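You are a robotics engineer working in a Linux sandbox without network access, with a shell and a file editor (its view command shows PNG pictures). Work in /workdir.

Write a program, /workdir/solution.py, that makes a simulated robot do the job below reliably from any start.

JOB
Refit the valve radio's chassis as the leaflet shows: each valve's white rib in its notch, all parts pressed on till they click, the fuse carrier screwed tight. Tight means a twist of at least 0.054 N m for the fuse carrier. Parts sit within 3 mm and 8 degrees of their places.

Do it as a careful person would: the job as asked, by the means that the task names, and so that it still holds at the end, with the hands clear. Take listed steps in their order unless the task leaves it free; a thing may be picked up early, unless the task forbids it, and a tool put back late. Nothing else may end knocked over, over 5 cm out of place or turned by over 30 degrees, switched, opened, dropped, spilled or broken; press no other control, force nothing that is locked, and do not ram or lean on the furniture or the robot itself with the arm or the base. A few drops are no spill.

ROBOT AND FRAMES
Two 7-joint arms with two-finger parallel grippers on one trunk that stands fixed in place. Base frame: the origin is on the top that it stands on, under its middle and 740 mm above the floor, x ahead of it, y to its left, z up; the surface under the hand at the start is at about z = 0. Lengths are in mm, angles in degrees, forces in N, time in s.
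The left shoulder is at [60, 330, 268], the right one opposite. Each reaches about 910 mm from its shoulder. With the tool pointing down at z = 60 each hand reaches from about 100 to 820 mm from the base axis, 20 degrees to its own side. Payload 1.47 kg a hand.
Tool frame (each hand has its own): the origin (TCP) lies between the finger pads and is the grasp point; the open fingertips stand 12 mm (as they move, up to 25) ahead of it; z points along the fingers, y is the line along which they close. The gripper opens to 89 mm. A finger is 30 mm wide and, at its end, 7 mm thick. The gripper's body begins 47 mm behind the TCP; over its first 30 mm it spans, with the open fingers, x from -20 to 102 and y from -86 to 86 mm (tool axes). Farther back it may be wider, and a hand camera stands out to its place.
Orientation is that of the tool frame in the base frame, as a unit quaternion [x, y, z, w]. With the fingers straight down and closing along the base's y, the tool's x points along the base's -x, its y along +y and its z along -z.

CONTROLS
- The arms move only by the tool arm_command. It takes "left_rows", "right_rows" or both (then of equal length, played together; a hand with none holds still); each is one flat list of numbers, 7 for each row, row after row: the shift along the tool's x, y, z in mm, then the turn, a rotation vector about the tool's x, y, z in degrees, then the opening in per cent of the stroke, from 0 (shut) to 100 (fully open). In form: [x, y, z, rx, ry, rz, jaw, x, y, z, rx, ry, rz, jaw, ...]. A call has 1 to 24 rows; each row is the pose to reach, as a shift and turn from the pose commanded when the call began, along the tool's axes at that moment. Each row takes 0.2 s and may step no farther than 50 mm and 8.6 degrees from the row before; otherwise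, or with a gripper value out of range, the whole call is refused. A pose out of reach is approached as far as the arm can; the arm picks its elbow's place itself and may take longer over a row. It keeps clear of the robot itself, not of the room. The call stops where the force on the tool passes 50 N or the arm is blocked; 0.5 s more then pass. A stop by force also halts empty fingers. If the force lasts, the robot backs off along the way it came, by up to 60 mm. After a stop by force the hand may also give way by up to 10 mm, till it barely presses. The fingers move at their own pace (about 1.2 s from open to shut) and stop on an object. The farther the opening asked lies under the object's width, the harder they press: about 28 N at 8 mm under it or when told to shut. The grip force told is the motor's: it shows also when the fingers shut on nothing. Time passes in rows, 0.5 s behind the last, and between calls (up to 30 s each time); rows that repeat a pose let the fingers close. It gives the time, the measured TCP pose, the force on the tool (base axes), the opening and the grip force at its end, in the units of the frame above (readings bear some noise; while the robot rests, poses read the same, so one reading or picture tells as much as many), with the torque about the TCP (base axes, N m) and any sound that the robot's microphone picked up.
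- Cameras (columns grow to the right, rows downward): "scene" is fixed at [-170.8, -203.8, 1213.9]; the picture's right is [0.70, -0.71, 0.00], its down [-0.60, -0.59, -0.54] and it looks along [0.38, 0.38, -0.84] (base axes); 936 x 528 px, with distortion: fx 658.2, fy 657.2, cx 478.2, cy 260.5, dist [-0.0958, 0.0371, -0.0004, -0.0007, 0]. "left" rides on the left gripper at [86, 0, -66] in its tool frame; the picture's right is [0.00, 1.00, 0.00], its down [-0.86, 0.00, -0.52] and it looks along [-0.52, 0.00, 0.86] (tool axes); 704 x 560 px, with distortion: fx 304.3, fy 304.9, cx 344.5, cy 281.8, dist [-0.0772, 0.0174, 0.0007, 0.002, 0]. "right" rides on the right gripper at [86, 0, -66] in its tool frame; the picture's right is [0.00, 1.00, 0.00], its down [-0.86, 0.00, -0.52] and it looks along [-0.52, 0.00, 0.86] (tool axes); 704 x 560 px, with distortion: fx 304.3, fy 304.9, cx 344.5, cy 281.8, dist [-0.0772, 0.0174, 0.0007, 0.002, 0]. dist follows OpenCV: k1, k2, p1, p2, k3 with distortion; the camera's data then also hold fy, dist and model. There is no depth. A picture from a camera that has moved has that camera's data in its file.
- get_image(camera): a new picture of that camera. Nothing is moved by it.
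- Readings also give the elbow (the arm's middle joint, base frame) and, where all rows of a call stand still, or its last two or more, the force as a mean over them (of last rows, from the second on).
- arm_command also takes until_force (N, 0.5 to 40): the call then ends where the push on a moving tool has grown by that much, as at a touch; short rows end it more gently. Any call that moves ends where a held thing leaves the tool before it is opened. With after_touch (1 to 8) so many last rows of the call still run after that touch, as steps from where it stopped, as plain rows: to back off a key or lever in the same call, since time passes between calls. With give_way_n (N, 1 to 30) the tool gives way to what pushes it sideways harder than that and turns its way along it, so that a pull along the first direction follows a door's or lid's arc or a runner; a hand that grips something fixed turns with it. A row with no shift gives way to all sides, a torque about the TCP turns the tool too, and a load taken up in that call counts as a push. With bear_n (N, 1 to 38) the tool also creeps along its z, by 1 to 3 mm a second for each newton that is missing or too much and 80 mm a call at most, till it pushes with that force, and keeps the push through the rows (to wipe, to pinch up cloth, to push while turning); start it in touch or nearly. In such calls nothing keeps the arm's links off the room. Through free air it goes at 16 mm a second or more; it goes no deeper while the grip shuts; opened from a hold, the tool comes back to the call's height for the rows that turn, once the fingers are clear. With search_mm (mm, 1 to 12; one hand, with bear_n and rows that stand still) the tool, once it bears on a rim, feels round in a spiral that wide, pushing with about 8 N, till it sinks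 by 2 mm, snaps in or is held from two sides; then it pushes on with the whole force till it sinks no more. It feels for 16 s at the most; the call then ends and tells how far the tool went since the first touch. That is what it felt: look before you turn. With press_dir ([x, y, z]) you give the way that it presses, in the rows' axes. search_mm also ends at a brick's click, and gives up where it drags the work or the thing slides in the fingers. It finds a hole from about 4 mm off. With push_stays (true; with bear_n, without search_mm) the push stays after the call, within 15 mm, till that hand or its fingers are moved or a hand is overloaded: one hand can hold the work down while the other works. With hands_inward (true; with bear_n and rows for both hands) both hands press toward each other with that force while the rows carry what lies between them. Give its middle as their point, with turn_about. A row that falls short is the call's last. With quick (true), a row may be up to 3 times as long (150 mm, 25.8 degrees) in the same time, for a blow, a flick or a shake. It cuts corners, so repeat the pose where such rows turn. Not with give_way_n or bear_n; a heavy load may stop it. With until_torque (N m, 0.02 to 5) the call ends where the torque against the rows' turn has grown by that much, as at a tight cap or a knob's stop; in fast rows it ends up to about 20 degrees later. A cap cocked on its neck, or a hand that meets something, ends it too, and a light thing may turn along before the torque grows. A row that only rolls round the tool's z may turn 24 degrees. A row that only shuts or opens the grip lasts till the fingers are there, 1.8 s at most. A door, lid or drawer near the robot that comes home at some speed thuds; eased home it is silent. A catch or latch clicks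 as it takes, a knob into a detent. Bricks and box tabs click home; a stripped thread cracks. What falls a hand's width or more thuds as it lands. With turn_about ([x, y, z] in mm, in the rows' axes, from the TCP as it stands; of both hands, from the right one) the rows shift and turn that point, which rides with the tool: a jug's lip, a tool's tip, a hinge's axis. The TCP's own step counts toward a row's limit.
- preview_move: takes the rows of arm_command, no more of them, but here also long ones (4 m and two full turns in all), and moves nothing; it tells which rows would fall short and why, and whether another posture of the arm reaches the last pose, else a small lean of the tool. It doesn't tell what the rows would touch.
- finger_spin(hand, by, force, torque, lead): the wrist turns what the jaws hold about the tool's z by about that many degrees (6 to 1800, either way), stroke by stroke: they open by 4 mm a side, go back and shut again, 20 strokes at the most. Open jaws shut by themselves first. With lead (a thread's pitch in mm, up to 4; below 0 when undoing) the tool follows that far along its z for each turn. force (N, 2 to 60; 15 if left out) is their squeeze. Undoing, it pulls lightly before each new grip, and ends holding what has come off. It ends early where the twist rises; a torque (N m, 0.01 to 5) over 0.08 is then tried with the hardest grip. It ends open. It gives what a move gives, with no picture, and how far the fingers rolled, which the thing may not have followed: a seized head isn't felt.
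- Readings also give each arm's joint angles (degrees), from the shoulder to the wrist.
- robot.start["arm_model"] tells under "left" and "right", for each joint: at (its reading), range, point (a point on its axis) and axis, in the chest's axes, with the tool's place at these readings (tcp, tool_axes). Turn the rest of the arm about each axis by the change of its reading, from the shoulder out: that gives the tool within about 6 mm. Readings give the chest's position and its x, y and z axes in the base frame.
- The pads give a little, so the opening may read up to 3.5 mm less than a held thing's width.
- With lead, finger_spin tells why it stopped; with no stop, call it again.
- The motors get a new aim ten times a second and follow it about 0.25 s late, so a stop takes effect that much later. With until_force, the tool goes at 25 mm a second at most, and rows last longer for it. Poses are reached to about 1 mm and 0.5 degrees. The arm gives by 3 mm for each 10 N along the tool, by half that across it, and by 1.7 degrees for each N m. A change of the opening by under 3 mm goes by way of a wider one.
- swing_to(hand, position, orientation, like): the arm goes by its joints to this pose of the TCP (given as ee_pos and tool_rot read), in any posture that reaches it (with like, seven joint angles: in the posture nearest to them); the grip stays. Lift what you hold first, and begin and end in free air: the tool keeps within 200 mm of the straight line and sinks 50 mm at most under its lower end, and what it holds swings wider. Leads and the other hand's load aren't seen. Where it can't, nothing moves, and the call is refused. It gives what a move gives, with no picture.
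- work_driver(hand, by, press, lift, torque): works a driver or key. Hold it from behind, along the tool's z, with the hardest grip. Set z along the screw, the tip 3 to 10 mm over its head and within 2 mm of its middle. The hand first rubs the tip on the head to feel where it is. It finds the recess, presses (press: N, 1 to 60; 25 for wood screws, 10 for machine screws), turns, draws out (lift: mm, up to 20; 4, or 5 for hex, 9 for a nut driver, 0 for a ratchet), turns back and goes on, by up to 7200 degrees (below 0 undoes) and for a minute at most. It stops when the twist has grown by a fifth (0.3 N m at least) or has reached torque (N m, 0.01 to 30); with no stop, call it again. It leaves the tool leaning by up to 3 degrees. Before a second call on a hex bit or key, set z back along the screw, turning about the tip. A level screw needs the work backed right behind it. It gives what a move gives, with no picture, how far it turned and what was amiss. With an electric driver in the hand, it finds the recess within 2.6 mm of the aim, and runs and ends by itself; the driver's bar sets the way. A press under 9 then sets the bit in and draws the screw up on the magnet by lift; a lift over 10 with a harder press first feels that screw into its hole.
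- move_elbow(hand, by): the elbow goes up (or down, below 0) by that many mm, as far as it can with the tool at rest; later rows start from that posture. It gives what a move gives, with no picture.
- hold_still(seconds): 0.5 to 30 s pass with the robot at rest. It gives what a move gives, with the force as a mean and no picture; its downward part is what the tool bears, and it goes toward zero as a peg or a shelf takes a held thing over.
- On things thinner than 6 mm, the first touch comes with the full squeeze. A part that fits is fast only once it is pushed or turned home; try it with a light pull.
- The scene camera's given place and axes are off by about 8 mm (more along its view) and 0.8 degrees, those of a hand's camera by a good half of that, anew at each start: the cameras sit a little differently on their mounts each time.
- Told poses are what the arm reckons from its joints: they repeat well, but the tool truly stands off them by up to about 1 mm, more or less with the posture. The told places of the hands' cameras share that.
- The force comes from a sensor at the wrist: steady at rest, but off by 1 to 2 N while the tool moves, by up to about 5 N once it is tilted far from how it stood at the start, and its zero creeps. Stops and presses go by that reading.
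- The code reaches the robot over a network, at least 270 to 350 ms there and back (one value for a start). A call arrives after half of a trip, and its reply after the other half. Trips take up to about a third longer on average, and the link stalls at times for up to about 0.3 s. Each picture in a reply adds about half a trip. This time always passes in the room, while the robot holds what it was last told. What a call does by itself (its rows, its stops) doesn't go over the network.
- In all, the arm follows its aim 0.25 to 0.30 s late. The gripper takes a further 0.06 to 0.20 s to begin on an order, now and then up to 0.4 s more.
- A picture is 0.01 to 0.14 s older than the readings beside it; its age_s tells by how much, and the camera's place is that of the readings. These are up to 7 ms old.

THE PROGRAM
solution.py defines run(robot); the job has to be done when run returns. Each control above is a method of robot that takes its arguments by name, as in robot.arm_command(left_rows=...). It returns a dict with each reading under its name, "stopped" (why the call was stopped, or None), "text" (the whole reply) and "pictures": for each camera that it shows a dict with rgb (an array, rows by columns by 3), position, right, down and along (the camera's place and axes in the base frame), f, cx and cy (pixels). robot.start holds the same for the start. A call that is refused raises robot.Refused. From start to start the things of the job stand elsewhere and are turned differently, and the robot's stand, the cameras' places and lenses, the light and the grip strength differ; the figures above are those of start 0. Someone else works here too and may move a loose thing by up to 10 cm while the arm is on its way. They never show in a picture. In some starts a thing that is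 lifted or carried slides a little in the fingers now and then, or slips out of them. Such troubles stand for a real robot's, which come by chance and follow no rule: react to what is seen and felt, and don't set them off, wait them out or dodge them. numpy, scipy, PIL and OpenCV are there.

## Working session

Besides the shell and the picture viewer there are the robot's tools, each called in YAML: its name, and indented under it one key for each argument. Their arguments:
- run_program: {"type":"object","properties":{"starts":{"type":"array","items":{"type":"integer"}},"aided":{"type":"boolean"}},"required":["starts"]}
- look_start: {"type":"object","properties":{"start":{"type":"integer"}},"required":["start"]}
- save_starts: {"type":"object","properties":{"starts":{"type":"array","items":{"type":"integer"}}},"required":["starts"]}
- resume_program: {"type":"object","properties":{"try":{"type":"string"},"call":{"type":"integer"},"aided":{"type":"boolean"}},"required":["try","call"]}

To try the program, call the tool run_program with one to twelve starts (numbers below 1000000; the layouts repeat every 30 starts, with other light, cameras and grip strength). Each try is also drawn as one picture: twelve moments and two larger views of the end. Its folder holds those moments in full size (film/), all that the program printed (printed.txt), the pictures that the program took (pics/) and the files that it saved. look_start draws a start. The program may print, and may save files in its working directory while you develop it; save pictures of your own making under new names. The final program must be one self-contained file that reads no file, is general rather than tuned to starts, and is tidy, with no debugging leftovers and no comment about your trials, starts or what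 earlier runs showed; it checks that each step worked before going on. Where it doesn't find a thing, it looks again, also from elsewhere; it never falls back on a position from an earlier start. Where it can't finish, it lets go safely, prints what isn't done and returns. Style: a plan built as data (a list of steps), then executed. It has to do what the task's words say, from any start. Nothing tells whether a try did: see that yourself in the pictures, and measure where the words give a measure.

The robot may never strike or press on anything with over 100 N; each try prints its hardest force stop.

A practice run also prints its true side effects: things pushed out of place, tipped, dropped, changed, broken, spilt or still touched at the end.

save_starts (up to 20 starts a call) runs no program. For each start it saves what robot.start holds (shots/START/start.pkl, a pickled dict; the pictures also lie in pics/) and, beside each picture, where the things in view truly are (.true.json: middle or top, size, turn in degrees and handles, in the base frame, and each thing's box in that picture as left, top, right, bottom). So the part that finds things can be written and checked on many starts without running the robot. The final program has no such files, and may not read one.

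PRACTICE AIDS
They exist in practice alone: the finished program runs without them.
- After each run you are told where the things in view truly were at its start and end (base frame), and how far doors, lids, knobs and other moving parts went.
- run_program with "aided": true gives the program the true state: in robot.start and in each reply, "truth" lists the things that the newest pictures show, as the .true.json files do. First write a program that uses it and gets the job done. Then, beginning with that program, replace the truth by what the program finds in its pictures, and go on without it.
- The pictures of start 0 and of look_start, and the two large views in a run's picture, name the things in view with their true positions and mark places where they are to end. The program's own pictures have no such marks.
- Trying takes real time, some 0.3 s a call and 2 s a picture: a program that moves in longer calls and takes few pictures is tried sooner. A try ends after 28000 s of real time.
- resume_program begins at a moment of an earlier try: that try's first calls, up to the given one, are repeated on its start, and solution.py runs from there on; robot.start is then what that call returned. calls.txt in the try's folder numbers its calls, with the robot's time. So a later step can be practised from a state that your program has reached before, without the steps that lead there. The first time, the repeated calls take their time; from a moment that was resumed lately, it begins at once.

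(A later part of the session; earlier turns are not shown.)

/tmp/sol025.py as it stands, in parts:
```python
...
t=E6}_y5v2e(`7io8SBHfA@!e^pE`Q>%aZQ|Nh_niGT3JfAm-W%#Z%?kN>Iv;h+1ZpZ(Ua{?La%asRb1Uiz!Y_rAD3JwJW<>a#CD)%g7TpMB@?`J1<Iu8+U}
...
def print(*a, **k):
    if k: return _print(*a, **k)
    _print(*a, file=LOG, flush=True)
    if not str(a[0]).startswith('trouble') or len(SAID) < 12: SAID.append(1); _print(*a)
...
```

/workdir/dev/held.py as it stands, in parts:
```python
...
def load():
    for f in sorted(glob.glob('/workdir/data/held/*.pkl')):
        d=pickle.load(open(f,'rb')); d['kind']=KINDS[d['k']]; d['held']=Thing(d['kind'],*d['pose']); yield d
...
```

run_program:
  starts: [328,320,322,301,308,310,312,321,324,300,329,303]

```text
start 328: the program ran to its end; ended at 1263 s after 588 calls; force stops 0; side effects: none; picture: runs/032_start328/film.png
truly, at the start (base frame, mm): radio chassis middle [347.0, -52.0, 48.0], turned -89.0 degrees; red valve middle [412.0, 189.0, 38.0], turned 139.0 degrees; screening can middle [460.0, -273.0, 32.0], turned -98.0 degrees; gold valve middle [109.0, 55.0, 38.0], turned 25.0 degrees; screening can middle [147.0, -231.0, 32.0], turned -177.0 degrees; blue valve middle [179.0, 334.0, 38.0], turned 87.0 degrees; screening can middle [267.0, -329.0, 32.0], turned -27.0 degrees; square filter can middle [111.0, -29.0, 26.0], turned 111.0 degrees; square filter can middle [320.0, -429.0, 26.0], turned -92.0 degrees; black valve middle [117.0, 169.0, 48.0], turned -70.0 degrees; silver valve middle [450.0, 424.0, 46.0], turned 111.0 degrees; orange capacitor middle [155.0, -401.0, 29.0], turned -5.0 degrees; orange capacitor middle [183.0, -350.0, 29.0], turned -88.0 degrees; fuse carrier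 middle [202.0, 286.0, 14.0], turned 156.0 degrees; white voltage link middle [325.0, -334.0, 12.0], turned -119.0 degrees; green wave coil middle [554.0, 293.0, 18.0], turned 42.0 degrees
truly, at the end (base frame, mm): radio chassis middle [345.0, -52.0, 48.0], turned -90.0 degrees; red valve middle [356.0, 83.0, 83.0], turned -91.0 degrees; screening can middle [356.0, 83.0, 77.0], turned -9.0 degrees; gold valve middle [357.0, -37.0, 83.0], turned -86.0 degrees; screening can middle [357.0, -37.0, 77.0], turned 153.0 degrees; blue valve middle [358.0, -157.0, 83.0], turned -88.0 degrees; screening can middle [358.0, -157.0, 77.0], turned 1.0 degrees; square filter can middle [357.0, 23.0, 71.0], turned 91.0 degrees; square filter can middle [358.0, -97.0, 71.0], turned 0.0 degrees; black valve middle [419.0, 83.0, 93.0], turned -90.0 degrees; silver valve middle [420.0, 20.0, 91.0], turned -87.0 degrees; orange capacitor middle [420.0, -97.0, 74.0], turned 86.0 degrees; orange capacitor middle [420.0, -40.0, 74.0], turned -28.0 degrees; fuse carrier middle [423.0, -198.0, 97.0], turned 55.0 degrees; white voltage link middle [422.0, -161.0, 95.0], turned -90.0 degrees; green wave coil middle [282.0, 95.0, 63.0], turned 12.0 degrees
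trouble: the purple coil has slipped out of the fingers
trouble: the left arm's swing was stopped: stopped (left hand): the held thing left the tool; the commanded pose is now the measured one
trouble: the purple coil is not seen where it was
20 of 20 parts are fitted

start 320: the program ran to its end; ended at 1268 s after 548 calls; force stops 0; side effects: none; picture: runs/032_start320/film.png
truly, at the start (base frame, mm): radio chassis middle [340.0, -50.0, 48.0], turned -90.0 degrees; red valve middle [532.0, 323.0, 38.0], turned -119.0 degrees; screening can middle [277.0, -302.0, 32.0], turned -11.0 degrees; gold valve middle [383.0, 264.0, 38.0], turned -174.0 degrees; screening can middle [615.0, -345.0, 32.0], turned -134.0 degrees; blue valve middle [541.0, 236.0, 38.0], turned 46.0 degrees; screening can middle [497.0, -330.0, 32.0], turned -147.0 degrees; square filter can middle [484.0, -459.0, 26.0], turned 124.0 degrees; square filter can middle [479.0, -178.0, 26.0], turned -86.0 degrees; black valve middle [408.0, 202.0, 48.0], turned 26.0 degrees; silver valve middle [404.0, 462.0, 46.0], turned 11.0 degrees; orange capacitor middle [330.0, -386.0, 29.0], turned 123.0 degrees; orange capacitor middle [172.0, -135.0, 29.0], turned -177.0 degrees; fuse carrier middle [339.0, 357.0, 14.0], turned -77.0 degrees; white voltage link middle [200.0, -331.0, 12.0], turned 17.0 degrees; green wave coil middle [349.0, 168.0, 18.0], turned -93.0 degrees
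truly, at the end (base frame, mm): radio chassis middle [339.0, -50.0, 48.0], turned -90.0 degrees; red valve middle [351.0, 85.0, 83.0], turned -89.0 degrees; screening can middle [351.0, 85.0, 77.0], turned 94.0 degrees; gold valve middle [351.0, -35.0, 83.0], turned -93.0 degrees; screening can middle [351.0, -35.0, 77.0], turned -75.0 degrees; blue valve middle [351.0, -155.0, 83.0], turned -88.0 degrees; screening can middle [352.0, -155.0, 77.0], turned -102.0 degrees; square filter can middle [351.0, 25.0, 71.0], turned -180.0 degrees; square filter can middle [351.0, -95.0, 71.0], turned -90.0 degrees; black valve middle [414.0, 85.0, 93.0], turned -88.0 degrees; silver valve middle [414.0, 22.0, 91.0], turned -89.0 degrees; orange capacitor middle [414.0, -38.0, 75.0], turned -116.0 degrees; orange capacitor middle [414.0, -97.0, 75.0], turned -161.0 degrees; fuse carrier middle [416.0, -196.0, 97.0], turned -135.0 degrees; white voltage link middle [416.0, -159.0, 95.0], turned 90.0 degrees; green wave coil middle [277.0, 98.0, 63.0], turned -92.0 degrees
trouble: things round the square filter can are not as they were
trouble: things round the square filter can are not as they were
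trouble: things round the square filter can are not as they were
trouble: things round the blue valve are not as they were
trouble: the silver valve does not click home
20 of 20 parts are fitted

start 322: the program ran to its end; ended at 724 s after 365 calls; force stops 0; side effects: none; picture: runs/032_start322/film.png
truly, at the start (base frame, mm): radio chassis middle [340.0, -50.0, 48.0], turned -90.0 degrees; red valve middle [170.0, 382.0, 38.0], turned -55.0 degrees; screening can middle [94.0, -229.0, 32.0], turned -4.0 degrees; gold valve middle [480.0, 32.0, 38.0], turned -63.0 degrees; screening can middle [166.0, -154.0, 32.0], turned -37.0 degrees; blue valve middle [383.0, 190.0, 38.0], turned -71.0 degrees; screening can middle [225.0, -435.0, 32.0], turned -20.0 degrees; square filter can middle [472.0, -376.0, 26.0], turned 138.0 degrees; square filter can middle [177.0, -269.0, 26.0], turned 1.0 degrees; black valve middle [157.0, 87.0, 48.0], turned 110.0 degrees; silver valve middle [325.0, 213.0, 46.0], turned 159.0 degrees; orange capacitor middle [444.0, -287.0, 29.0], turned -155.0 degrees; orange capacitor middle [315.0, -290.0, 29.0], turned 158.0 degrees; fuse carrier middle [495.0, 263.0, 14.0], turned -13.0 degrees; white voltage link middle [262.0, -262.0, 12.0], turned -38.0 degrees; green wave coil middle [182.0, -72.0, 18.0], turned 54.0 degrees
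truly, at the end (base frame, mm): radio chassis middle [340.0, -50.0, 48.0], turned -90.0 degrees; red valve middle [170.0, 382.0, 38.0], turned -55.0 degrees; gold valve middle [480.0, 32.0, 38.0], turned -63.0 degrees; screening can middle [166.0, -154.0, 32.0], turned -37.0 degrees; blue valve middle [383.0, 190.0, 38.0], turned -71.0 degrees; screening can middle [225.0, -435.0, 32.0], turned -20.0 degrees; square filter can middle [472.0, -376.0, 26.0], turned 138.0 degrees; square filter can middle [177.0, -269.0, 26.0], turned 1.0 degrees; black valve middle [157.0, 87.0, 48.0], turned 110.0 degrees; silver valve middle [325.0, 213.0, 46.0], turned 159.0 degrees; orange capacitor middle [444.0, -287.0, 29.0], turned -155.0 degrees; orange capacitor middle [315.0, -290.0, 29.0], turned 158.0 degrees; fuse carrier middle [495.0, 263.0, 14.0], turned -13.0 degrees; white voltage link middle [262.0, -262.0, 12.0], turned -38.0 degrees; green wave coil middle [182.0, -72.0, 18.0], turned 54.0 degrees; yellow wave coil middle [392.0, 291.0, 18.0], turned -171.0 degrees
trouble: the purple coil is not seen where it was
trouble: the purple coil is not seen where it was
not done: the purple coil at (-58, -62) on the chassis
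not done: the yellow coil at (-103, -62) on the chassis
not done: the green coil at (-148, -62) on the chassis
not done: the fuse carrier at (146, 76) on the chassis
not done: the white voltage link at (109, 76) on the chassis
not done: the orange capacitor at (-12, 75) on the chassis
not done: the orange capacitor at (45, 75) on the chassis
not done: the square filter can at (-75, 12) on the chassis
not done: the square filter can at (45, 12) on the chassis
not done: the blue valve at (105, 12) on the chassis
not done: the gold valve at (-15, 12) on the chassis
not done: the red valve at (-135, 12) on the chassis
not done: the silver valve at (-72, 75) on the chassis
not done: the black valve at (-135, 75) on the chassis
not done: the screening can at (-135, 12) on the chassis
not done: the screening can at (-15, 12) on the chassis
not done: the screening can at (105, 12) on the chassis
3 of 20 parts are fitted

start 301: the program ran to its end; ended at 1805 s after 856 calls; force stops 0; side effects: none; picture: runs/032_start301/film.png
truly, at the start (base frame, mm): radio chassis middle [340.0, 100.0, 48.0], turned -90.0 degrees; red valve middle [170.0, 408.0, 14.0], turned 129.0 degrees; screening can middle [513.0, -166.0, 32.0], turned -6.0 degrees; gold valve middle [280.0, 411.0, 38.0], turned 11.0 degrees; screening can middle [109.0, -210.0, 32.0], turned 75.0 degrees; screening can middle [215.0, -183.0, 32.0], turned 54.0 degrees; square filter can middle [192.0, 118.0, 26.0], turned 143.0 degrees; square filter can middle [315.0, -257.0, 26.0], turned -102.0 degrees; black valve middle [503.0, 350.0, 48.0], turned -85.0 degrees; silver valve middle [243.0, 311.0, 46.0], turned 94.0 degrees; orange capacitor middle [100.0, -9.0, 29.0],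 turned 77.0 degrees; orange capacitor middle [305.0, -173.0, 29.0], turned -139.0 degrees; fuse carrier middle [481.0, 153.0, 14.0], turned -62.0 degrees; white voltage link middle [380.0, -303.0, 12.0], turned 8.0 degrees; green wave coil middle [328.0, 412.0, 18.0], turned -178.0 degrees; yellow wave coil middle [174.0, 235.0, 18.0], turned -139.0 degrees
truly, at the end (base frame, mm): radio chassis middle [339.0, 100.0, 48.0], turned -90.0 degrees; red valve middle [170.0, 408.0, 14.0], turned 129.0 degrees; screening can middle [513.0, -166.0, 32.0], turned -6.0 degrees; gold valve middle [280.0, 411.0, 38.0], turned 11.0 degrees; screening can middle [109.0, -210.0, 32.0], turned 75.0 degrees; blue valve middle [43.0, 429.0, 38.0], turned 2.0 degrees; screening can middle [180.0, -185.0, 20.0], turned 93.0 degrees; square filter can middle [351.0, 175.0, 71.0], turned 180.0 degrees; square filter can middle [250.0, -170.0, 26.0], turned -81.0 degrees; black valve middle [503.0, 350.0, 48.0], turned -85.0 degrees; silver valve middle [243.0, 311.0, 46.0], turned 94.0 degrees; orange capacitor middle [415.0, 54.0, 75.0], turned 48.0 degrees; orange capacitor middle [415.0, 112.0, 75.0], turned -85.0 degrees; fuse carrier middle [415.0, -46.0, 97.0], turned -45.0 degrees; white voltage link middle [415.0, -9.0, 95.0], turned -90.0 degrees; green wave coil middle [278.0, 248.0, 63.0], turned 121.0 degrees
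trouble: the yellow coil is not seen where it was
trouble: the left arm's swing was stopped: stopped (left hand): the held thing left the tool; the commanded pose is now the measured one
trouble: the square filter can has slipped out of the fingers
trouble: no square filter can is to be seen
trouble: no square filter can is to be seen
trouble: no square filter can is to be seen
trouble: no square filter can is to be seen
trouble: no square filter can is to be seen
trouble: no square filter can is to be seen
trouble: no square filter can is to be seen
trouble: no square filter can is to be seen
trouble: no square filter can is to be seen
trouble: no square filter can is to be seen
trouble: no square filter can is to be seen
trouble: no square filter can is to be seen
not done: the square filter can at (45, 12) on the chassis
not done: the blue valve at (105, 12) on the chassis
not done: the gold valve at (-15, 12) on the chassis
not done: the red valve at (-135, 12) on the chassis
not done: the silver valve at (-72, 75) on the chassis
not done: the black valve at (-135, 75) on the chassis
not done: the screening can at (-135, 12) on the chassis
not done: the screening can at (-15, 12) on the chassis
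not done: the screening can at (105, 12) on the chassis
11 of 20 parts are fitted

start 308: the program ran to its end; ended at 1030 s after 456 calls; force stops 0; side effects: none; picture: runs/032_start308/film.png
truly, at the start (base frame, mm): radio chassis middle [340.0, 100.0, 48.0], turned -90.0 degrees; red valve middle [293.0, 430.0, 38.0], turned 174.0 degrees; screening can middle [359.0, -261.0, 32.0], turned -98.0 degrees; gold valve middle [379.0, 432.0, 38.0], turned 170.0 degrees; screening can middle [182.0, -162.0, 32.0], turned 18.0 degrees; blue valve middle [484.0, 206.0, 38.0], turned -177.0 degrees; screening can middle [107.0, -38.0, 32.0], turned -116.0 degrees; square filter can middle [334.0, -128.0, 26.0], turned -30.0 degrees; square filter can middle [545.0, -222.0, 26.0], turned 165.0 degrees; black valve middle [102.0, 110.0, 48.0], turned 68.0 degrees; silver valve middle [381.0, 337.0, 46.0], turned 80.0 degrees; orange capacitor middle [437.0, -117.0, 29.0], turned -93.0 degrees; orange capacitor middle [644.0, -211.0, 29.0], turned 90.0 degrees; fuse carrier middle [468.0, 408.0, 14.0], turned -42.0 degrees; white voltage link middle [200.0, -83.0, 12.0], turned -73.0 degrees; green wave coil middle [292.0, 494.0, 18.0], turned 98.0 degrees
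truly, at the end (base frame, mm): radio chassis middle [339.0, 100.0, 48.0], turned -90.0 degrees; red valve middle [351.0, 235.0, 83.0], turned -90.0 degrees; screening can middle [352.0, 235.0, 77.0], turned -83.0 degrees; gold valve middle [351.0, 115.0, 83.0], turned -90.0 degrees; screening can middle [351.0, 115.0, 77.0], turned -43.0 degrees; square filter can middle [352.0, 175.0, 71.0], turned 0.0 degrees; square filter can middle [351.0, 55.0, 71.0], turned 180.0 degrees; black valve middle [415.0, 235.0, 93.0], turned -89.0 degrees; silver valve middle [415.0, 172.0, 91.0], turned -90.0 degrees; orange capacitor middle [416.0, 113.0, 75.0], turned -48.0 degrees; green wave coil middle [278.0, 248.0, 63.0], turned 83.0 degrees; yellow wave coil middle [278.0, 203.0, 63.0], turned 91.0 degrees; purple wave coil middle [278.0, 158.0, 63.0], turned -97.0 degrees; brown knob middle [259.0, 31.0, 58.0], turned -133.0 degrees; brown knob middle [259.0, 95.0, 58.0], turned 109.0 degrees; drilled block middle [390.0, 500.0, 6.0], turned -90.0 degrees
20 of 20 parts are fitted

start 310: the program ran to its end; ended at 1349 s after 614 calls; force stops 0; side effects: none; picture: runs/032_start310/film.png
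truly, at the start (base frame, mm): radio chassis middle [301.0, 253.0, 48.0], turned 81.0 degrees; red valve middle [135.0, 487.0, 38.0], turned -175.0 degrees; screening can middle [466.0, -189.0, 32.0], turned -35.0 degrees; gold valve middle [194.0, 538.0, 38.0], turned 10.0 degrees; screening can middle [388.0, -33.0, 32.0], turned -107.0 degrees; blue valve middle [362.0, 519.0, 38.0], turned -10.0 degrees; screening can middle [254.0, -91.0, 32.0], turned 141.0 degrees; square filter can middle [146.0, 30.0, 26.0], turned -3.0 degrees; square filter can middle [387.0, -153.0, 26.0], turned -176.0 degrees; black valve middle [42.0, 503.0, 48.0], turned -26.0 degrees; silver valve middle [269.0, 593.0, 46.0], turned 62.0 degrees; orange capacitor middle [326.0, -7.0, 29.0], turned -51.0 degrees; orange capacitor middle [207.0, 14.0, 29.0], turned -50.0 degrees; fuse carrier middle [513.0, 459.0, 14.0], turned -34.0 degrees; white voltage link middle [430.0, 20.0, 12.0], turned -68.0 degrees; green wave coil middle [69.0, 173.0, 18.0], turned -57.0 degrees
truly, at the end (base frame, mm): radio chassis middle [301.0, 253.0, 48.0], turned 81.0 degrees; red valve middle [268.0, 122.0, 83.0], turned 82.0 degrees; gold valve middle [287.0, 240.0, 83.0], turned 82.0 degrees; screening can middle [287.0, 240.0, 77.0], turned -132.0 degrees; screening can middle [268.0, 122.0, 77.0], turned 99.0 degrees; square filter can middle [277.0, 181.0, 71.0], turned 81.0 degrees; square filter can middle [296.0, 300.0, 71.0], turned 171.0 degrees; black valve middle [206.0, 132.0, 93.0], turned 80.0 degrees; silver valve middle [215.0, 194.0, 91.0], turned 84.0 degrees; orange capacitor middle [234.0, 310.0, 75.0], turned 15.0 degrees; orange capacitor middle [225.0, 254.0, 75.0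], turned -29.0 degrees; green wave coil middle [339.0, 98.0, 63.0], turned -81.0 degrees; yellow wave coil middle [346.0, 142.0, 63.0], turned 70.0 degrees; purple wave coil middle [353.0, 187.0, 63.0], turned -18.0 degrees; brown knob middle [390.0, 309.0, 58.0], turned -126.0 degrees; brown knob middle [400.0, 372.0, 58.0], turned -93.0 degrees
trouble: the brown knob is not seen where it was
trouble: things round the square filter can are not as they were
trouble: the valve under the can has come loose
20 of 20 parts are fitted

start 312: the program ran to its end; ended at 1169 s after 524 calls; force stops 0; side effects: none; picture: runs/032_start312/film.png
truly, at the start (base frame, mm): radio chassis middle [330.0, 270.0, 48.0], turned -90.0 degrees; red valve middle [316.0, 541.0, 38.0], turned 180.0 degrees; screening can middle [417.0, -28.0, 32.0], turned 118.0 degrees; gold valve middle [494.0, 756.0, 38.0], turned -177.0 degrees; screening can middle [181.0, -32.0, 32.0], turned -41.0 degrees; blue valve middle [66.0, 654.0, 38.0], turned 39.0 degrees; screening can middle [91.0, 0.0, 32.0], turned -176.0 degrees; square filter can middle [455.0, -156.0, 26.0], turned -44.0 degrees; square filter can middle [210.0, 33.0, 26.0], turned 130.0 degrees; black valve middle [127.0, 486.0, 48.0], turned -146.0 degrees; silver valve middle [204.0, 502.0, 46.0], turned -156.0 degrees; orange capacitor middle [477.0, 288.0, 29.0], turned -170.0 degrees; orange capacitor middle [288.0, -89.0, 29.0], turned -102.0 degrees; fuse carrier middle [392.0, 479.0, 14.0], turned 71.0 degrees; white voltage link middle [203.0, -102.0, 12.0], turned 43.0 degrees; green wave coil middle [391.0, 561.0, 18.0], turned 119.0 degrees
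truly, at the end (base frame, mm): radio chassis middle [329.0, 270.0, 48.0], turned -90.0 degrees; red valve middle [341.0, 405.0, 83.0], turned -90.0 degrees; screening can middle [342.0, 405.0, 77.0], turned -137.0 degrees; gold valve middle [341.0, 285.0, 83.0], turned -92.0 degrees; screening can middle [341.0, 285.0, 77.0], turned 33.0 degrees; blue valve middle [341.0, 165.0, 83.0], turned -89.0 degrees; screening can middle [341.0, 165.0, 77.0], turned 109.0 degrees; square filter can middle [341.0, 225.0, 71.0], turned 0.0 degrees; square filter can middle [342.0, 345.0, 71.0], turned 180.0 degrees; black valve middle [405.0, 405.0, 93.0], turned -92.0 degrees; silver valve middle [405.0, 342.0, 91.0], turned -91.0 degrees; orange capacitor middle [404.0, 283.0, 75.0], turned -171.0 degrees; orange capacitor middle [404.0, 225.0, 75.0], turned -72.0 degrees; fuse carrier middle [405.0, 124.0, 97.0], turned -16.0 degrees; white voltage link middle [405.0, 161.0, 95.0], turned 90.0 degrees; green wave coil middle [268.0, 418.0, 63.0], turned 74.0 degrees
trouble: the green coil is not seen where it was
trouble: things round the white voltage link are not as they were
20 of 20 parts are fitted

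start 321: the program ran to its end; ended at 1343 s after 595 calls; force stops 0; side effects: none; picture: runs/032_start321/film.png
truly, at the start (base frame, mm): radio chassis middle [353.0, 149.0, 48.0], turned -95.0 degrees; screening can middle [599.0, -80.0, 32.0], turned -147.0 degrees; gold valve middle [206.0, 368.0, 38.0], turned -98.0 degrees; screening can middle [181.0, -90.0, 32.0], turned -173.0 degrees; blue valve middle [361.0, 470.0, 38.0], turned -24.0 degrees; screening can middle [285.0, -86.0, 32.0], turned 48.0 degrees; square filter can middle [167.0, 19.0, 26.0], turned 36.0 degrees; square filter can middle [137.0, -225.0, 26.0], turned -53.0 degrees; black valve middle [292.0, 635.0, 48.0], turned -76.0 degrees; silver valve middle [404.0, 649.0, 46.0], turned 172.0 degrees; orange capacitor middle [363.0, -121.0, 29.0], turned -116.0 degrees; orange capacitor middle [376.0, -266.0, 29.0], turned 11.0 degrees; fuse carrier middle [248.0, 491.0, 14.0], turned -161.0 degrees; white voltage link middle [84.0, 54.0, 12.0], turned 10.0 degrees; green wave coil middle [118.0, 204.0, 18.0], turned -41.0 degrees; yellow wave coil middle [173.0, 239.0, 18.0], turned 44.0 degrees
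truly, at the end (base frame, mm): radio chassis middle [353.0, 150.0, 48.0], turned -95.0 degrees; red valve middle [376.0, 283.0, 83.0], turned -94.0 degrees; screening can middle [376.0, 283.0, 77.0], turned -33.0 degrees; gold valve middle [365.0, 164.0, 83.0], turned -93.0 degrees; screening can middle [366.0, 164.0, 77.0], turned -148.0 degrees; blue valve middle [355.0, 44.0, 83.0], turned -93.0 degrees; screening can middle [355.0, 44.0, 77.0], turned 87.0 degrees; square filter can middle [371.0, 223.0, 71.0], turned 85.0 degrees; square filter can middle [361.0, 104.0, 71.0], turned -95.0 degrees; black valve middle [439.0, 278.0, 93.0], turned -96.0 degrees; silver valve middle [434.0, 215.0, 91.0], turned -91.0 degrees; orange capacitor middle [429.0, 156.0, 75.0], turned -106.0 degrees; orange capacitor middle [424.0, 100.0, 75.0], turned -25.0 degrees; fuse carrier middle [415.0, -2.0, 97.0], turned 47.0 degrees; white voltage link middle [419.0, 34.0, 95.0], turned -95.0 degrees; green wave coil middle [304.0, 303.0, 63.0], turned 14.0 degrees
trouble: the purple coil is not seen where it was
20 of 20 parts are fitted

start 324: the program ran to its end; ended at 1005 s after 464 calls; force stops 0; side effects: none; picture: runs/032_start324/film.png
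truly, at the start (base frame, mm): radio chassis middle [340.0, 55.0, 48.0], turned -91.0 degrees; red valve middle [140.0, 52.0, 38.0], turned -174.0 degrees; screening can middle [156.0, 122.0, 32.0], turned -75.0 degrees; gold valve middle [468.0, 380.0, 38.0], turned -93.0 degrees; screening can middle [406.0, -164.0, 32.0], turned 52.0 degrees; blue valve middle [157.0, 454.0, 38.0], turned -126.0 degrees; screening can middle [410.0, -274.0, 32.0], turned 108.0 degrees; square filter can middle [166.0, -94.0, 26.0], turned -90.0 degrees; square filter can middle [147.0, -35.0, 26.0], turned 22.0 degrees; black valve middle [457.0, 293.0, 48.0], turned -7.0 degrees; silver valve middle [367.0, 363.0, 46.0], turned -143.0 degrees; orange capacitor middle [486.0, -285.0, 29.0], turned -73.0 degrees; orange capacitor middle [219.0, -237.0, 29.0], turned 18.0 degrees; fuse carrier middle [374.0, 296.0, 14.0], turned 58.0 degrees; white voltage link middle [642.0, -194.0, 12.0], turned -159.0 degrees; green wave coil middle [486.0, 180.0, 18.0], turned 141.0 degrees
truly, at the end (base frame, mm): radio chassis middle [339.0, 54.0, 48.0], turned -91.0 degrees; red valve middle [352.0, 189.0, 83.0], turned -88.0 degrees; screening can middle [352.0, 189.0, 77.0], turned -16.0 degrees; gold valve middle [350.0, 69.0, 83.0], turned -89.0 degrees; screening can middle [351.0, 69.0, 77.0], turned 112.0 degrees; blue valve middle [349.0, -51.0, 83.0], turned -91.0 degrees; screening can middle [349.0, -51.0, 77.0], turned 107.0 degrees; square filter can middle [350.0, 9.0, 71.0], turned -90.0 degrees; square filter can middle [351.0, 129.0, 71.0], turned -1.0 degrees; black valve middle [415.0, 189.0, 93.0], turned -91.0 degrees; silver valve middle [414.0, 126.0, 91.0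], turned -91.0 degrees; orange capacitor middle [413.0, 8.0, 75.0], turned -59.0 degrees; orange capacitor middle [413.0, 65.0, 75.0], turned 35.0 degrees; fuse carrier middle [413.0, -92.0, 97.0], turned -30.0 degrees; white voltage link middle [413.0, -55.0, 95.0], turned -91.0 degrees; green wave coil middle [278.0, 203.0, 63.0], turned 125.0 degrees
trouble: the purple coil is not seen where it was
20 of 20 parts are fitted

start 300: the program ran to its end; ended at 1007 s after 452 calls; force stops 0; side effects: none; picture: runs/032_start300/film.png
truly, at the start (base frame, mm): radio chassis middle [332.0, 370.0, 48.0], turned -90.0 degrees; red valve middle [134.0, 658.0, 38.0], turned 126.0 degrees; screening can middle [585.0, 52.0, 32.0], turned -170.0 degrees; gold valve middle [237.0, 633.0, 38.0], turned 68.0 degrees; screening can middle [343.0, 63.0, 32.0], turned 115.0 degrees; blue valve middle [65.0, 724.0, 38.0], turned 176.0 degrees; screening can middle [209.0, -1.0, 32.0], turned -3.0 degrees; square filter can middle [484.0, 89.0, 26.0], turned 36.0 degrees; square filter can middle [196.0, 108.0, 26.0], turned 114.0 degrees; black valve middle [502.0, 616.0, 48.0], turned -62.0 degrees; silver valve middle [472.0, 854.0, 46.0], turned 46.0 degrees; orange capacitor middle [462.0, 30.0, 29.0], turned -27.0 degrees; orange capacitor middle [278.0, 106.0, 29.0], turned 20.0 degrees; fuse carrier middle [63.0, 556.0, 14.0], turned 177.0 degrees; white voltage link middle [482.0, 186.0, 12.0], turned -59.0 degrees; green wave coil middle [290.0, 627.0, 18.0], turned -11.0 degrees
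truly, at the end (base frame, mm): radio chassis middle [332.0, 370.0, 48.0], turned -90.0 degrees; red valve middle [343.0, 505.0, 83.0], turned -90.0 degrees; screening can middle [343.0, 505.0, 77.0], turned -155.0 degrees; gold valve middle [343.0, 385.0, 83.0], turned -88.0 degrees; screening can middle [344.0, 385.0, 77.0], turned -180.0 degrees; blue valve middle [344.0, 265.0, 83.0], turned -88.0 degrees; screening can middle [344.0, 265.0, 77.0], turned 0.0 degrees; square filter can middle [344.0, 325.0, 71.0], turned 90.0 degrees; square filter can middle [343.0, 445.0, 71.0], turned -179.0 degrees; black valve middle [406.0, 505.0, 93.0], turned -91.0 degrees; silver valve middle [406.0, 442.0, 91.0], turned -89.0 degrees; orange capacitor middle [407.0, 383.0, 75.0], turned -13.0 degrees; orange capacitor middle [406.0, 326.0, 75.0], turned 36.0 degrees; fuse carrier middle [409.0, 224.0, 97.0], turned 165.0 degrees; white voltage link middle [408.0, 261.0, 95.0], turned -89.0 degrees; green wave coil middle [269.0, 518.0, 63.0], turned -12.0 degrees
trouble: things round the white voltage link are not as they were
trouble: things round the white voltage link are not as they were
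20 of 20 parts are fitted

start 329: the program ran to its end; ended at 1110 s after 483 calls; force stops 0; side effects: none; picture: runs/032_start329/film.png
truly, at the start (base frame, mm): radio chassis middle [353.0, 5.0, 48.0], turned -93.0 degrees; red valve middle [495.0, 237.0, 38.0], turned -167.0 degrees; screening can middle [163.0, -78.0, 32.0], turned 79.0 degrees; gold valve middle [355.0, 261.0, 38.0], turned 73.0 degrees; screening can middle [561.0, -328.0, 32.0], turned 121.0 degrees; blue valve middle [534.0, 446.0, 38.0], turned 104.0 degrees; screening can middle [331.0, -405.0, 32.0], turned 60.0 degrees; square filter can middle [299.0, -303.0, 26.0], turned 142.0 degrees; square filter can middle [419.0, -263.0, 26.0], turned 1.0 degrees; black valve middle [298.0, 256.0, 48.0], turned -5.0 degrees; silver valve middle [322.0, 453.0, 46.0], turned 67.0 degrees; orange capacitor middle [473.0, -271.0, 29.0], turned -26.0 degrees; orange capacitor middle [197.0, -217.0, 29.0], turned 135.0 degrees; fuse carrier middle [339.0, 327.0, 14.0], turned -8.0 degrees; white voltage link middle [355.0, -296.0, 12.0], turned 174.0 degrees; green wave coil middle [576.0, 271.0, 18.0], turned -74.0 degrees
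truly, at the end (base frame, mm): radio chassis middle [352.0, 5.0, 48.0], turned -93.0 degrees; red valve middle [371.0, 139.0, 83.0], turned -93.0 degrees; screening can middle [371.0, 139.0, 77.0], turned 109.0 degrees; gold valve middle [365.0, 19.0, 83.0], turned -92.0 degrees; screening can middle [365.0, 19.0, 77.0], turned 133.0 degrees; blue valve middle [359.0, -101.0, 83.0], turned -93.0 degrees; screening can middle [359.0, -101.0, 77.0], turned 87.0 degrees; square filter can middle [362.0, -41.0, 71.0], turned 177.0 degrees; square filter can middle [368.0, 79.0, 71.0], turned 87.0 degrees; black valve middle [434.0, 136.0, 93.0], turned -93.0 degrees; silver valve middle [431.0, 73.0, 91.0], turned -93.0 degrees; orange capacitor middle [428.0, 14.0, 74.0], turned 137.0 degrees; orange capacitor middle [425.0, -43.0, 75.0], turned 146.0 degrees; fuse carrier middle [421.0, -145.0, 97.0], turned -23.0 degrees; white voltage link middle [423.0, -108.0, 95.0], turned 86.0 degrees; green wave coil middle [298.0, 156.0, 63.0], turned -137.0 degrees
trouble: the white voltage link does not click home
20 of 20 parts are fitted

start 303: the program ran to its end; ended at 1128 s after 515 calls; force stops 0; side effects: none; picture: runs/032_start303/film.png
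truly, at the start (base frame, mm): radio chassis middle [209.0, 23.0, 48.0], turned -89.0 degrees; red valve middle [442.0, 110.0, 38.0], turned -70.0 degrees; screening can middle [382.0, 16.0, 32.0], turned 89.0 degrees; gold valve middle [125.0, 443.0, 38.0], turned -111.0 degrees; screening can middle [515.0, -232.0, 32.0], turned 35.0 degrees; blue valve middle [250.0, 368.0, 38.0], turned -23.0 degrees; screening can middle [253.0, -214.0, 32.0], turned -76.0 degrees; square filter can middle [325.0, -208.0, 26.0], turned -123.0 degrees; square filter can middle [407.0, -176.0, 26.0], turned 147.0 degrees; black valve middle [364.0, 249.0, 48.0], turned -89.0 degrees; silver valve middle [389.0, 172.0, 46.0], turned -134.0 degrees; orange capacitor middle [458.0, -45.0, 29.0], turned -177.0 degrees; orange capacitor middle [346.0, -275.0, 29.0], turned -86.0 degrees; fuse carrier middle [175.0, 285.0, 14.0], turned -65.0 degrees; white voltage link middle [364.0, -41.0, 12.0], turned 137.0 degrees; green wave coil middle [264.0, 257.0, 18.0], turned 159.0 degrees
truly, at the end (base frame, mm): radio chassis middle [208.0, 23.0, 48.0], turned -88.0 degrees; red valve middle [216.0, 159.0, 83.0], turned -88.0 degrees; screening can middle [216.0, 159.0, 77.0], turned 91.0 degrees; gold valve middle [219.0, 39.0, 83.0], turned -88.0 degrees; screening can middle [220.0, 39.0, 77.0], turned 97.0 degrees; blue valve middle [223.0, -81.0, 83.0], turned -86.0 degrees; screening can middle [223.0, -81.0, 77.0], turned -44.0 degrees; square filter can middle [221.0, -21.0, 71.0], turned -89.0 degrees; square filter can middle [218.0, 99.0, 71.0], turned -178.0 degrees; black valve middle [279.0, 160.0, 93.0], turned -90.0 degrees; silver valve middle [281.0, 97.0, 91.0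], turned -87.0 degrees; orange capacitor middle [285.0, 37.0, 75.0], turned 140.0 degrees; orange capacitor middle [285.0, -19.0, 75.0], turned -39.0 degrees; fuse carrier middle [288.0, -121.0, 97.0], turned -121.0 degrees; white voltage link middle [287.0, -84.0, 95.0], turned 92.0 degrees; green wave coil middle [142.0, 169.0, 63.0], turned 102.0 degrees
20 of 20 parts are fitted
```

```bash
cd /workdir; awk '{print $1,$2,$4}' runs/032_start322/calls.txt | sed -n '95,365p' | awk '{printf "%s:%s ", $1, substr($3,1,1)} END{print ""}'; ls runs/032_start322/pics/*.png | wc -l; ls runs/032_start322/pics/*.png | sed 's/.*\///' | tr '\n' ' '; grep -n "purple" shots/22/pics/*.true.json | head -2; python3 - <<'EOF'
import json
L=json.load(open('/workdir/dev/layouts.json'))['22']
print([(t['name'],t['centre']) for t in (L if isinstance(L,list) else L['things']) if 'purple' in t['name'] or 'knob' in t['name'] or 'block' in t['name']])
EOF
```

```text
95:a 96:a 97:a 98:g 99:s 100:a 101:g 102:a 103:g 104:a 105:a 106:a 107:s 108:g 109:a 110:a 111:a 112:a 113:g 114:s 115:a 116:g 117:s 118:a 119:g 120:s 121:s 122:s 123:s 124:s 125:a 126:g 127:a 128:g 129:a 130:a 131:a 132:s 133:s 134:s 135:s 136:s 137:s 138:g 139:a 140:a 141:a 142:a 143:a 144:g 145:s 146:a 147:g 148:a 149:g 150:a 151:a 152:a 153:s 154:s 155:s 156:s 157:g 158:a 159:a 160:a 161:a 162:a 163:g 164:s 165:a 166:g 167:a 168:g 169:a 170:a 171:a 172:s 173:s 174:s 175:s 176:s 177:s 178:g 179:a 180:a 181:a 182:a 183:a 184:g 185:s 186:a 187:g 188:a 189:g 190:a 191:a 192:a 193:s 194:s 195:s 196:s 197:s 198:s 199:g 200:a 201:a 202:a 203:a 204:a 205:g 206:s 207:a 208:g 209:a 210:g 211:a 212:a 213:a 214:s 215:s 216:s 217:g 218:a 219:a 220:a 221:a 222:a 223:g 224:s 225:a 226:g 227:a 228:g 229:a 230:a 231:a 232:s 233:s 234:s 235:s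 236:g 237:a 238:a 239:a 240:a 241:a 242:g 243:s 244:a 245:g 246:a 247:g 248:a 249:a 250:a 251:s 252:s 253:s 254:s 255:s 256:s 257:g 258:a 259:a 260:a 261:a 262:a 263:g 264:s 265:a 266:g 267:a 268:g 269:a 270:a 271:a 272:s 273:s 274:s 275:s 276:s 277:g 278:a 279:a 280:a 281:a 282:a 283:g 284:s 285:a 286:g 287:a 288:g 289:a 290:a 291:a 292:s 293:s 294:s 295:s 296:g 297:a 298:a 299:a 300:a 301:a 302:g 303:s 304:a 305:g 306:a 307:g 308:a 309:a 310:a 311:s 312:s 313:s 314:s 315:g 316:a 317:a 318:a 319:a 320:a 321:g 322:s 323:a 324:g 325:a 326:g 327:a 328:a 329:a 330:s 331:s 332:s 333:s 334:s 335:g 336:a 337:a 338:a 339:a 340:a 341:g 342:s 343:a 344:g 345:a 346:g 347:a 348:a 349:a 350:s 351:s 352:s 353:s 354:g 355:a 356:a 357:a 358:a 359:a 360:g 361:s 362:s 363:s 364:s 365:s 
85
000_left.png 000_right.png 000_scene.png 006_right.png 008_right.png 011_right.png 015_right.png 018_right.png 021_right.png 024_right.png 030_left.png 033_left.png 037_left.png 041_left.png 044_left.png 049_right.png 051_right.png 054_right.png 070_left.png 072_left.png 076_right.png 079_right.png 085_right.png 089_right.png 091_right.png 098_right.png 105_right.png 109_right.png 111_right.png 118_right.png 124_right.png 127_right.png 130_right.png 135_right.png 141_right.png 145_right.png 148_right.png 156_left.png 158_left.png 169_left.png 176_left.png 179_left.png 182_left.png 190_left.png 197_left.png 200_left.png 202_left.png 213_left.png 220_left.png 223_left.png 225_left.png 236_left.png 243_left.png 246_left.png 248_left.png 256_left.png 262_left.png 265_left.png 267_left.png 276_left.png 283_left.png 286_left.png 288_left.png 298_left.png 305_left.png 308_left.png 310_left.png 320_left.png 326_left.png 329_left.png 331_left.png 340_left.png 346_left.png 349_left.png 351_left.png 360_left.png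 366_left.png 369_left.png 371_left.png 381_left.png 387_left.png 390_left.png 392_left.png 401_left.png 407_left.png []
```

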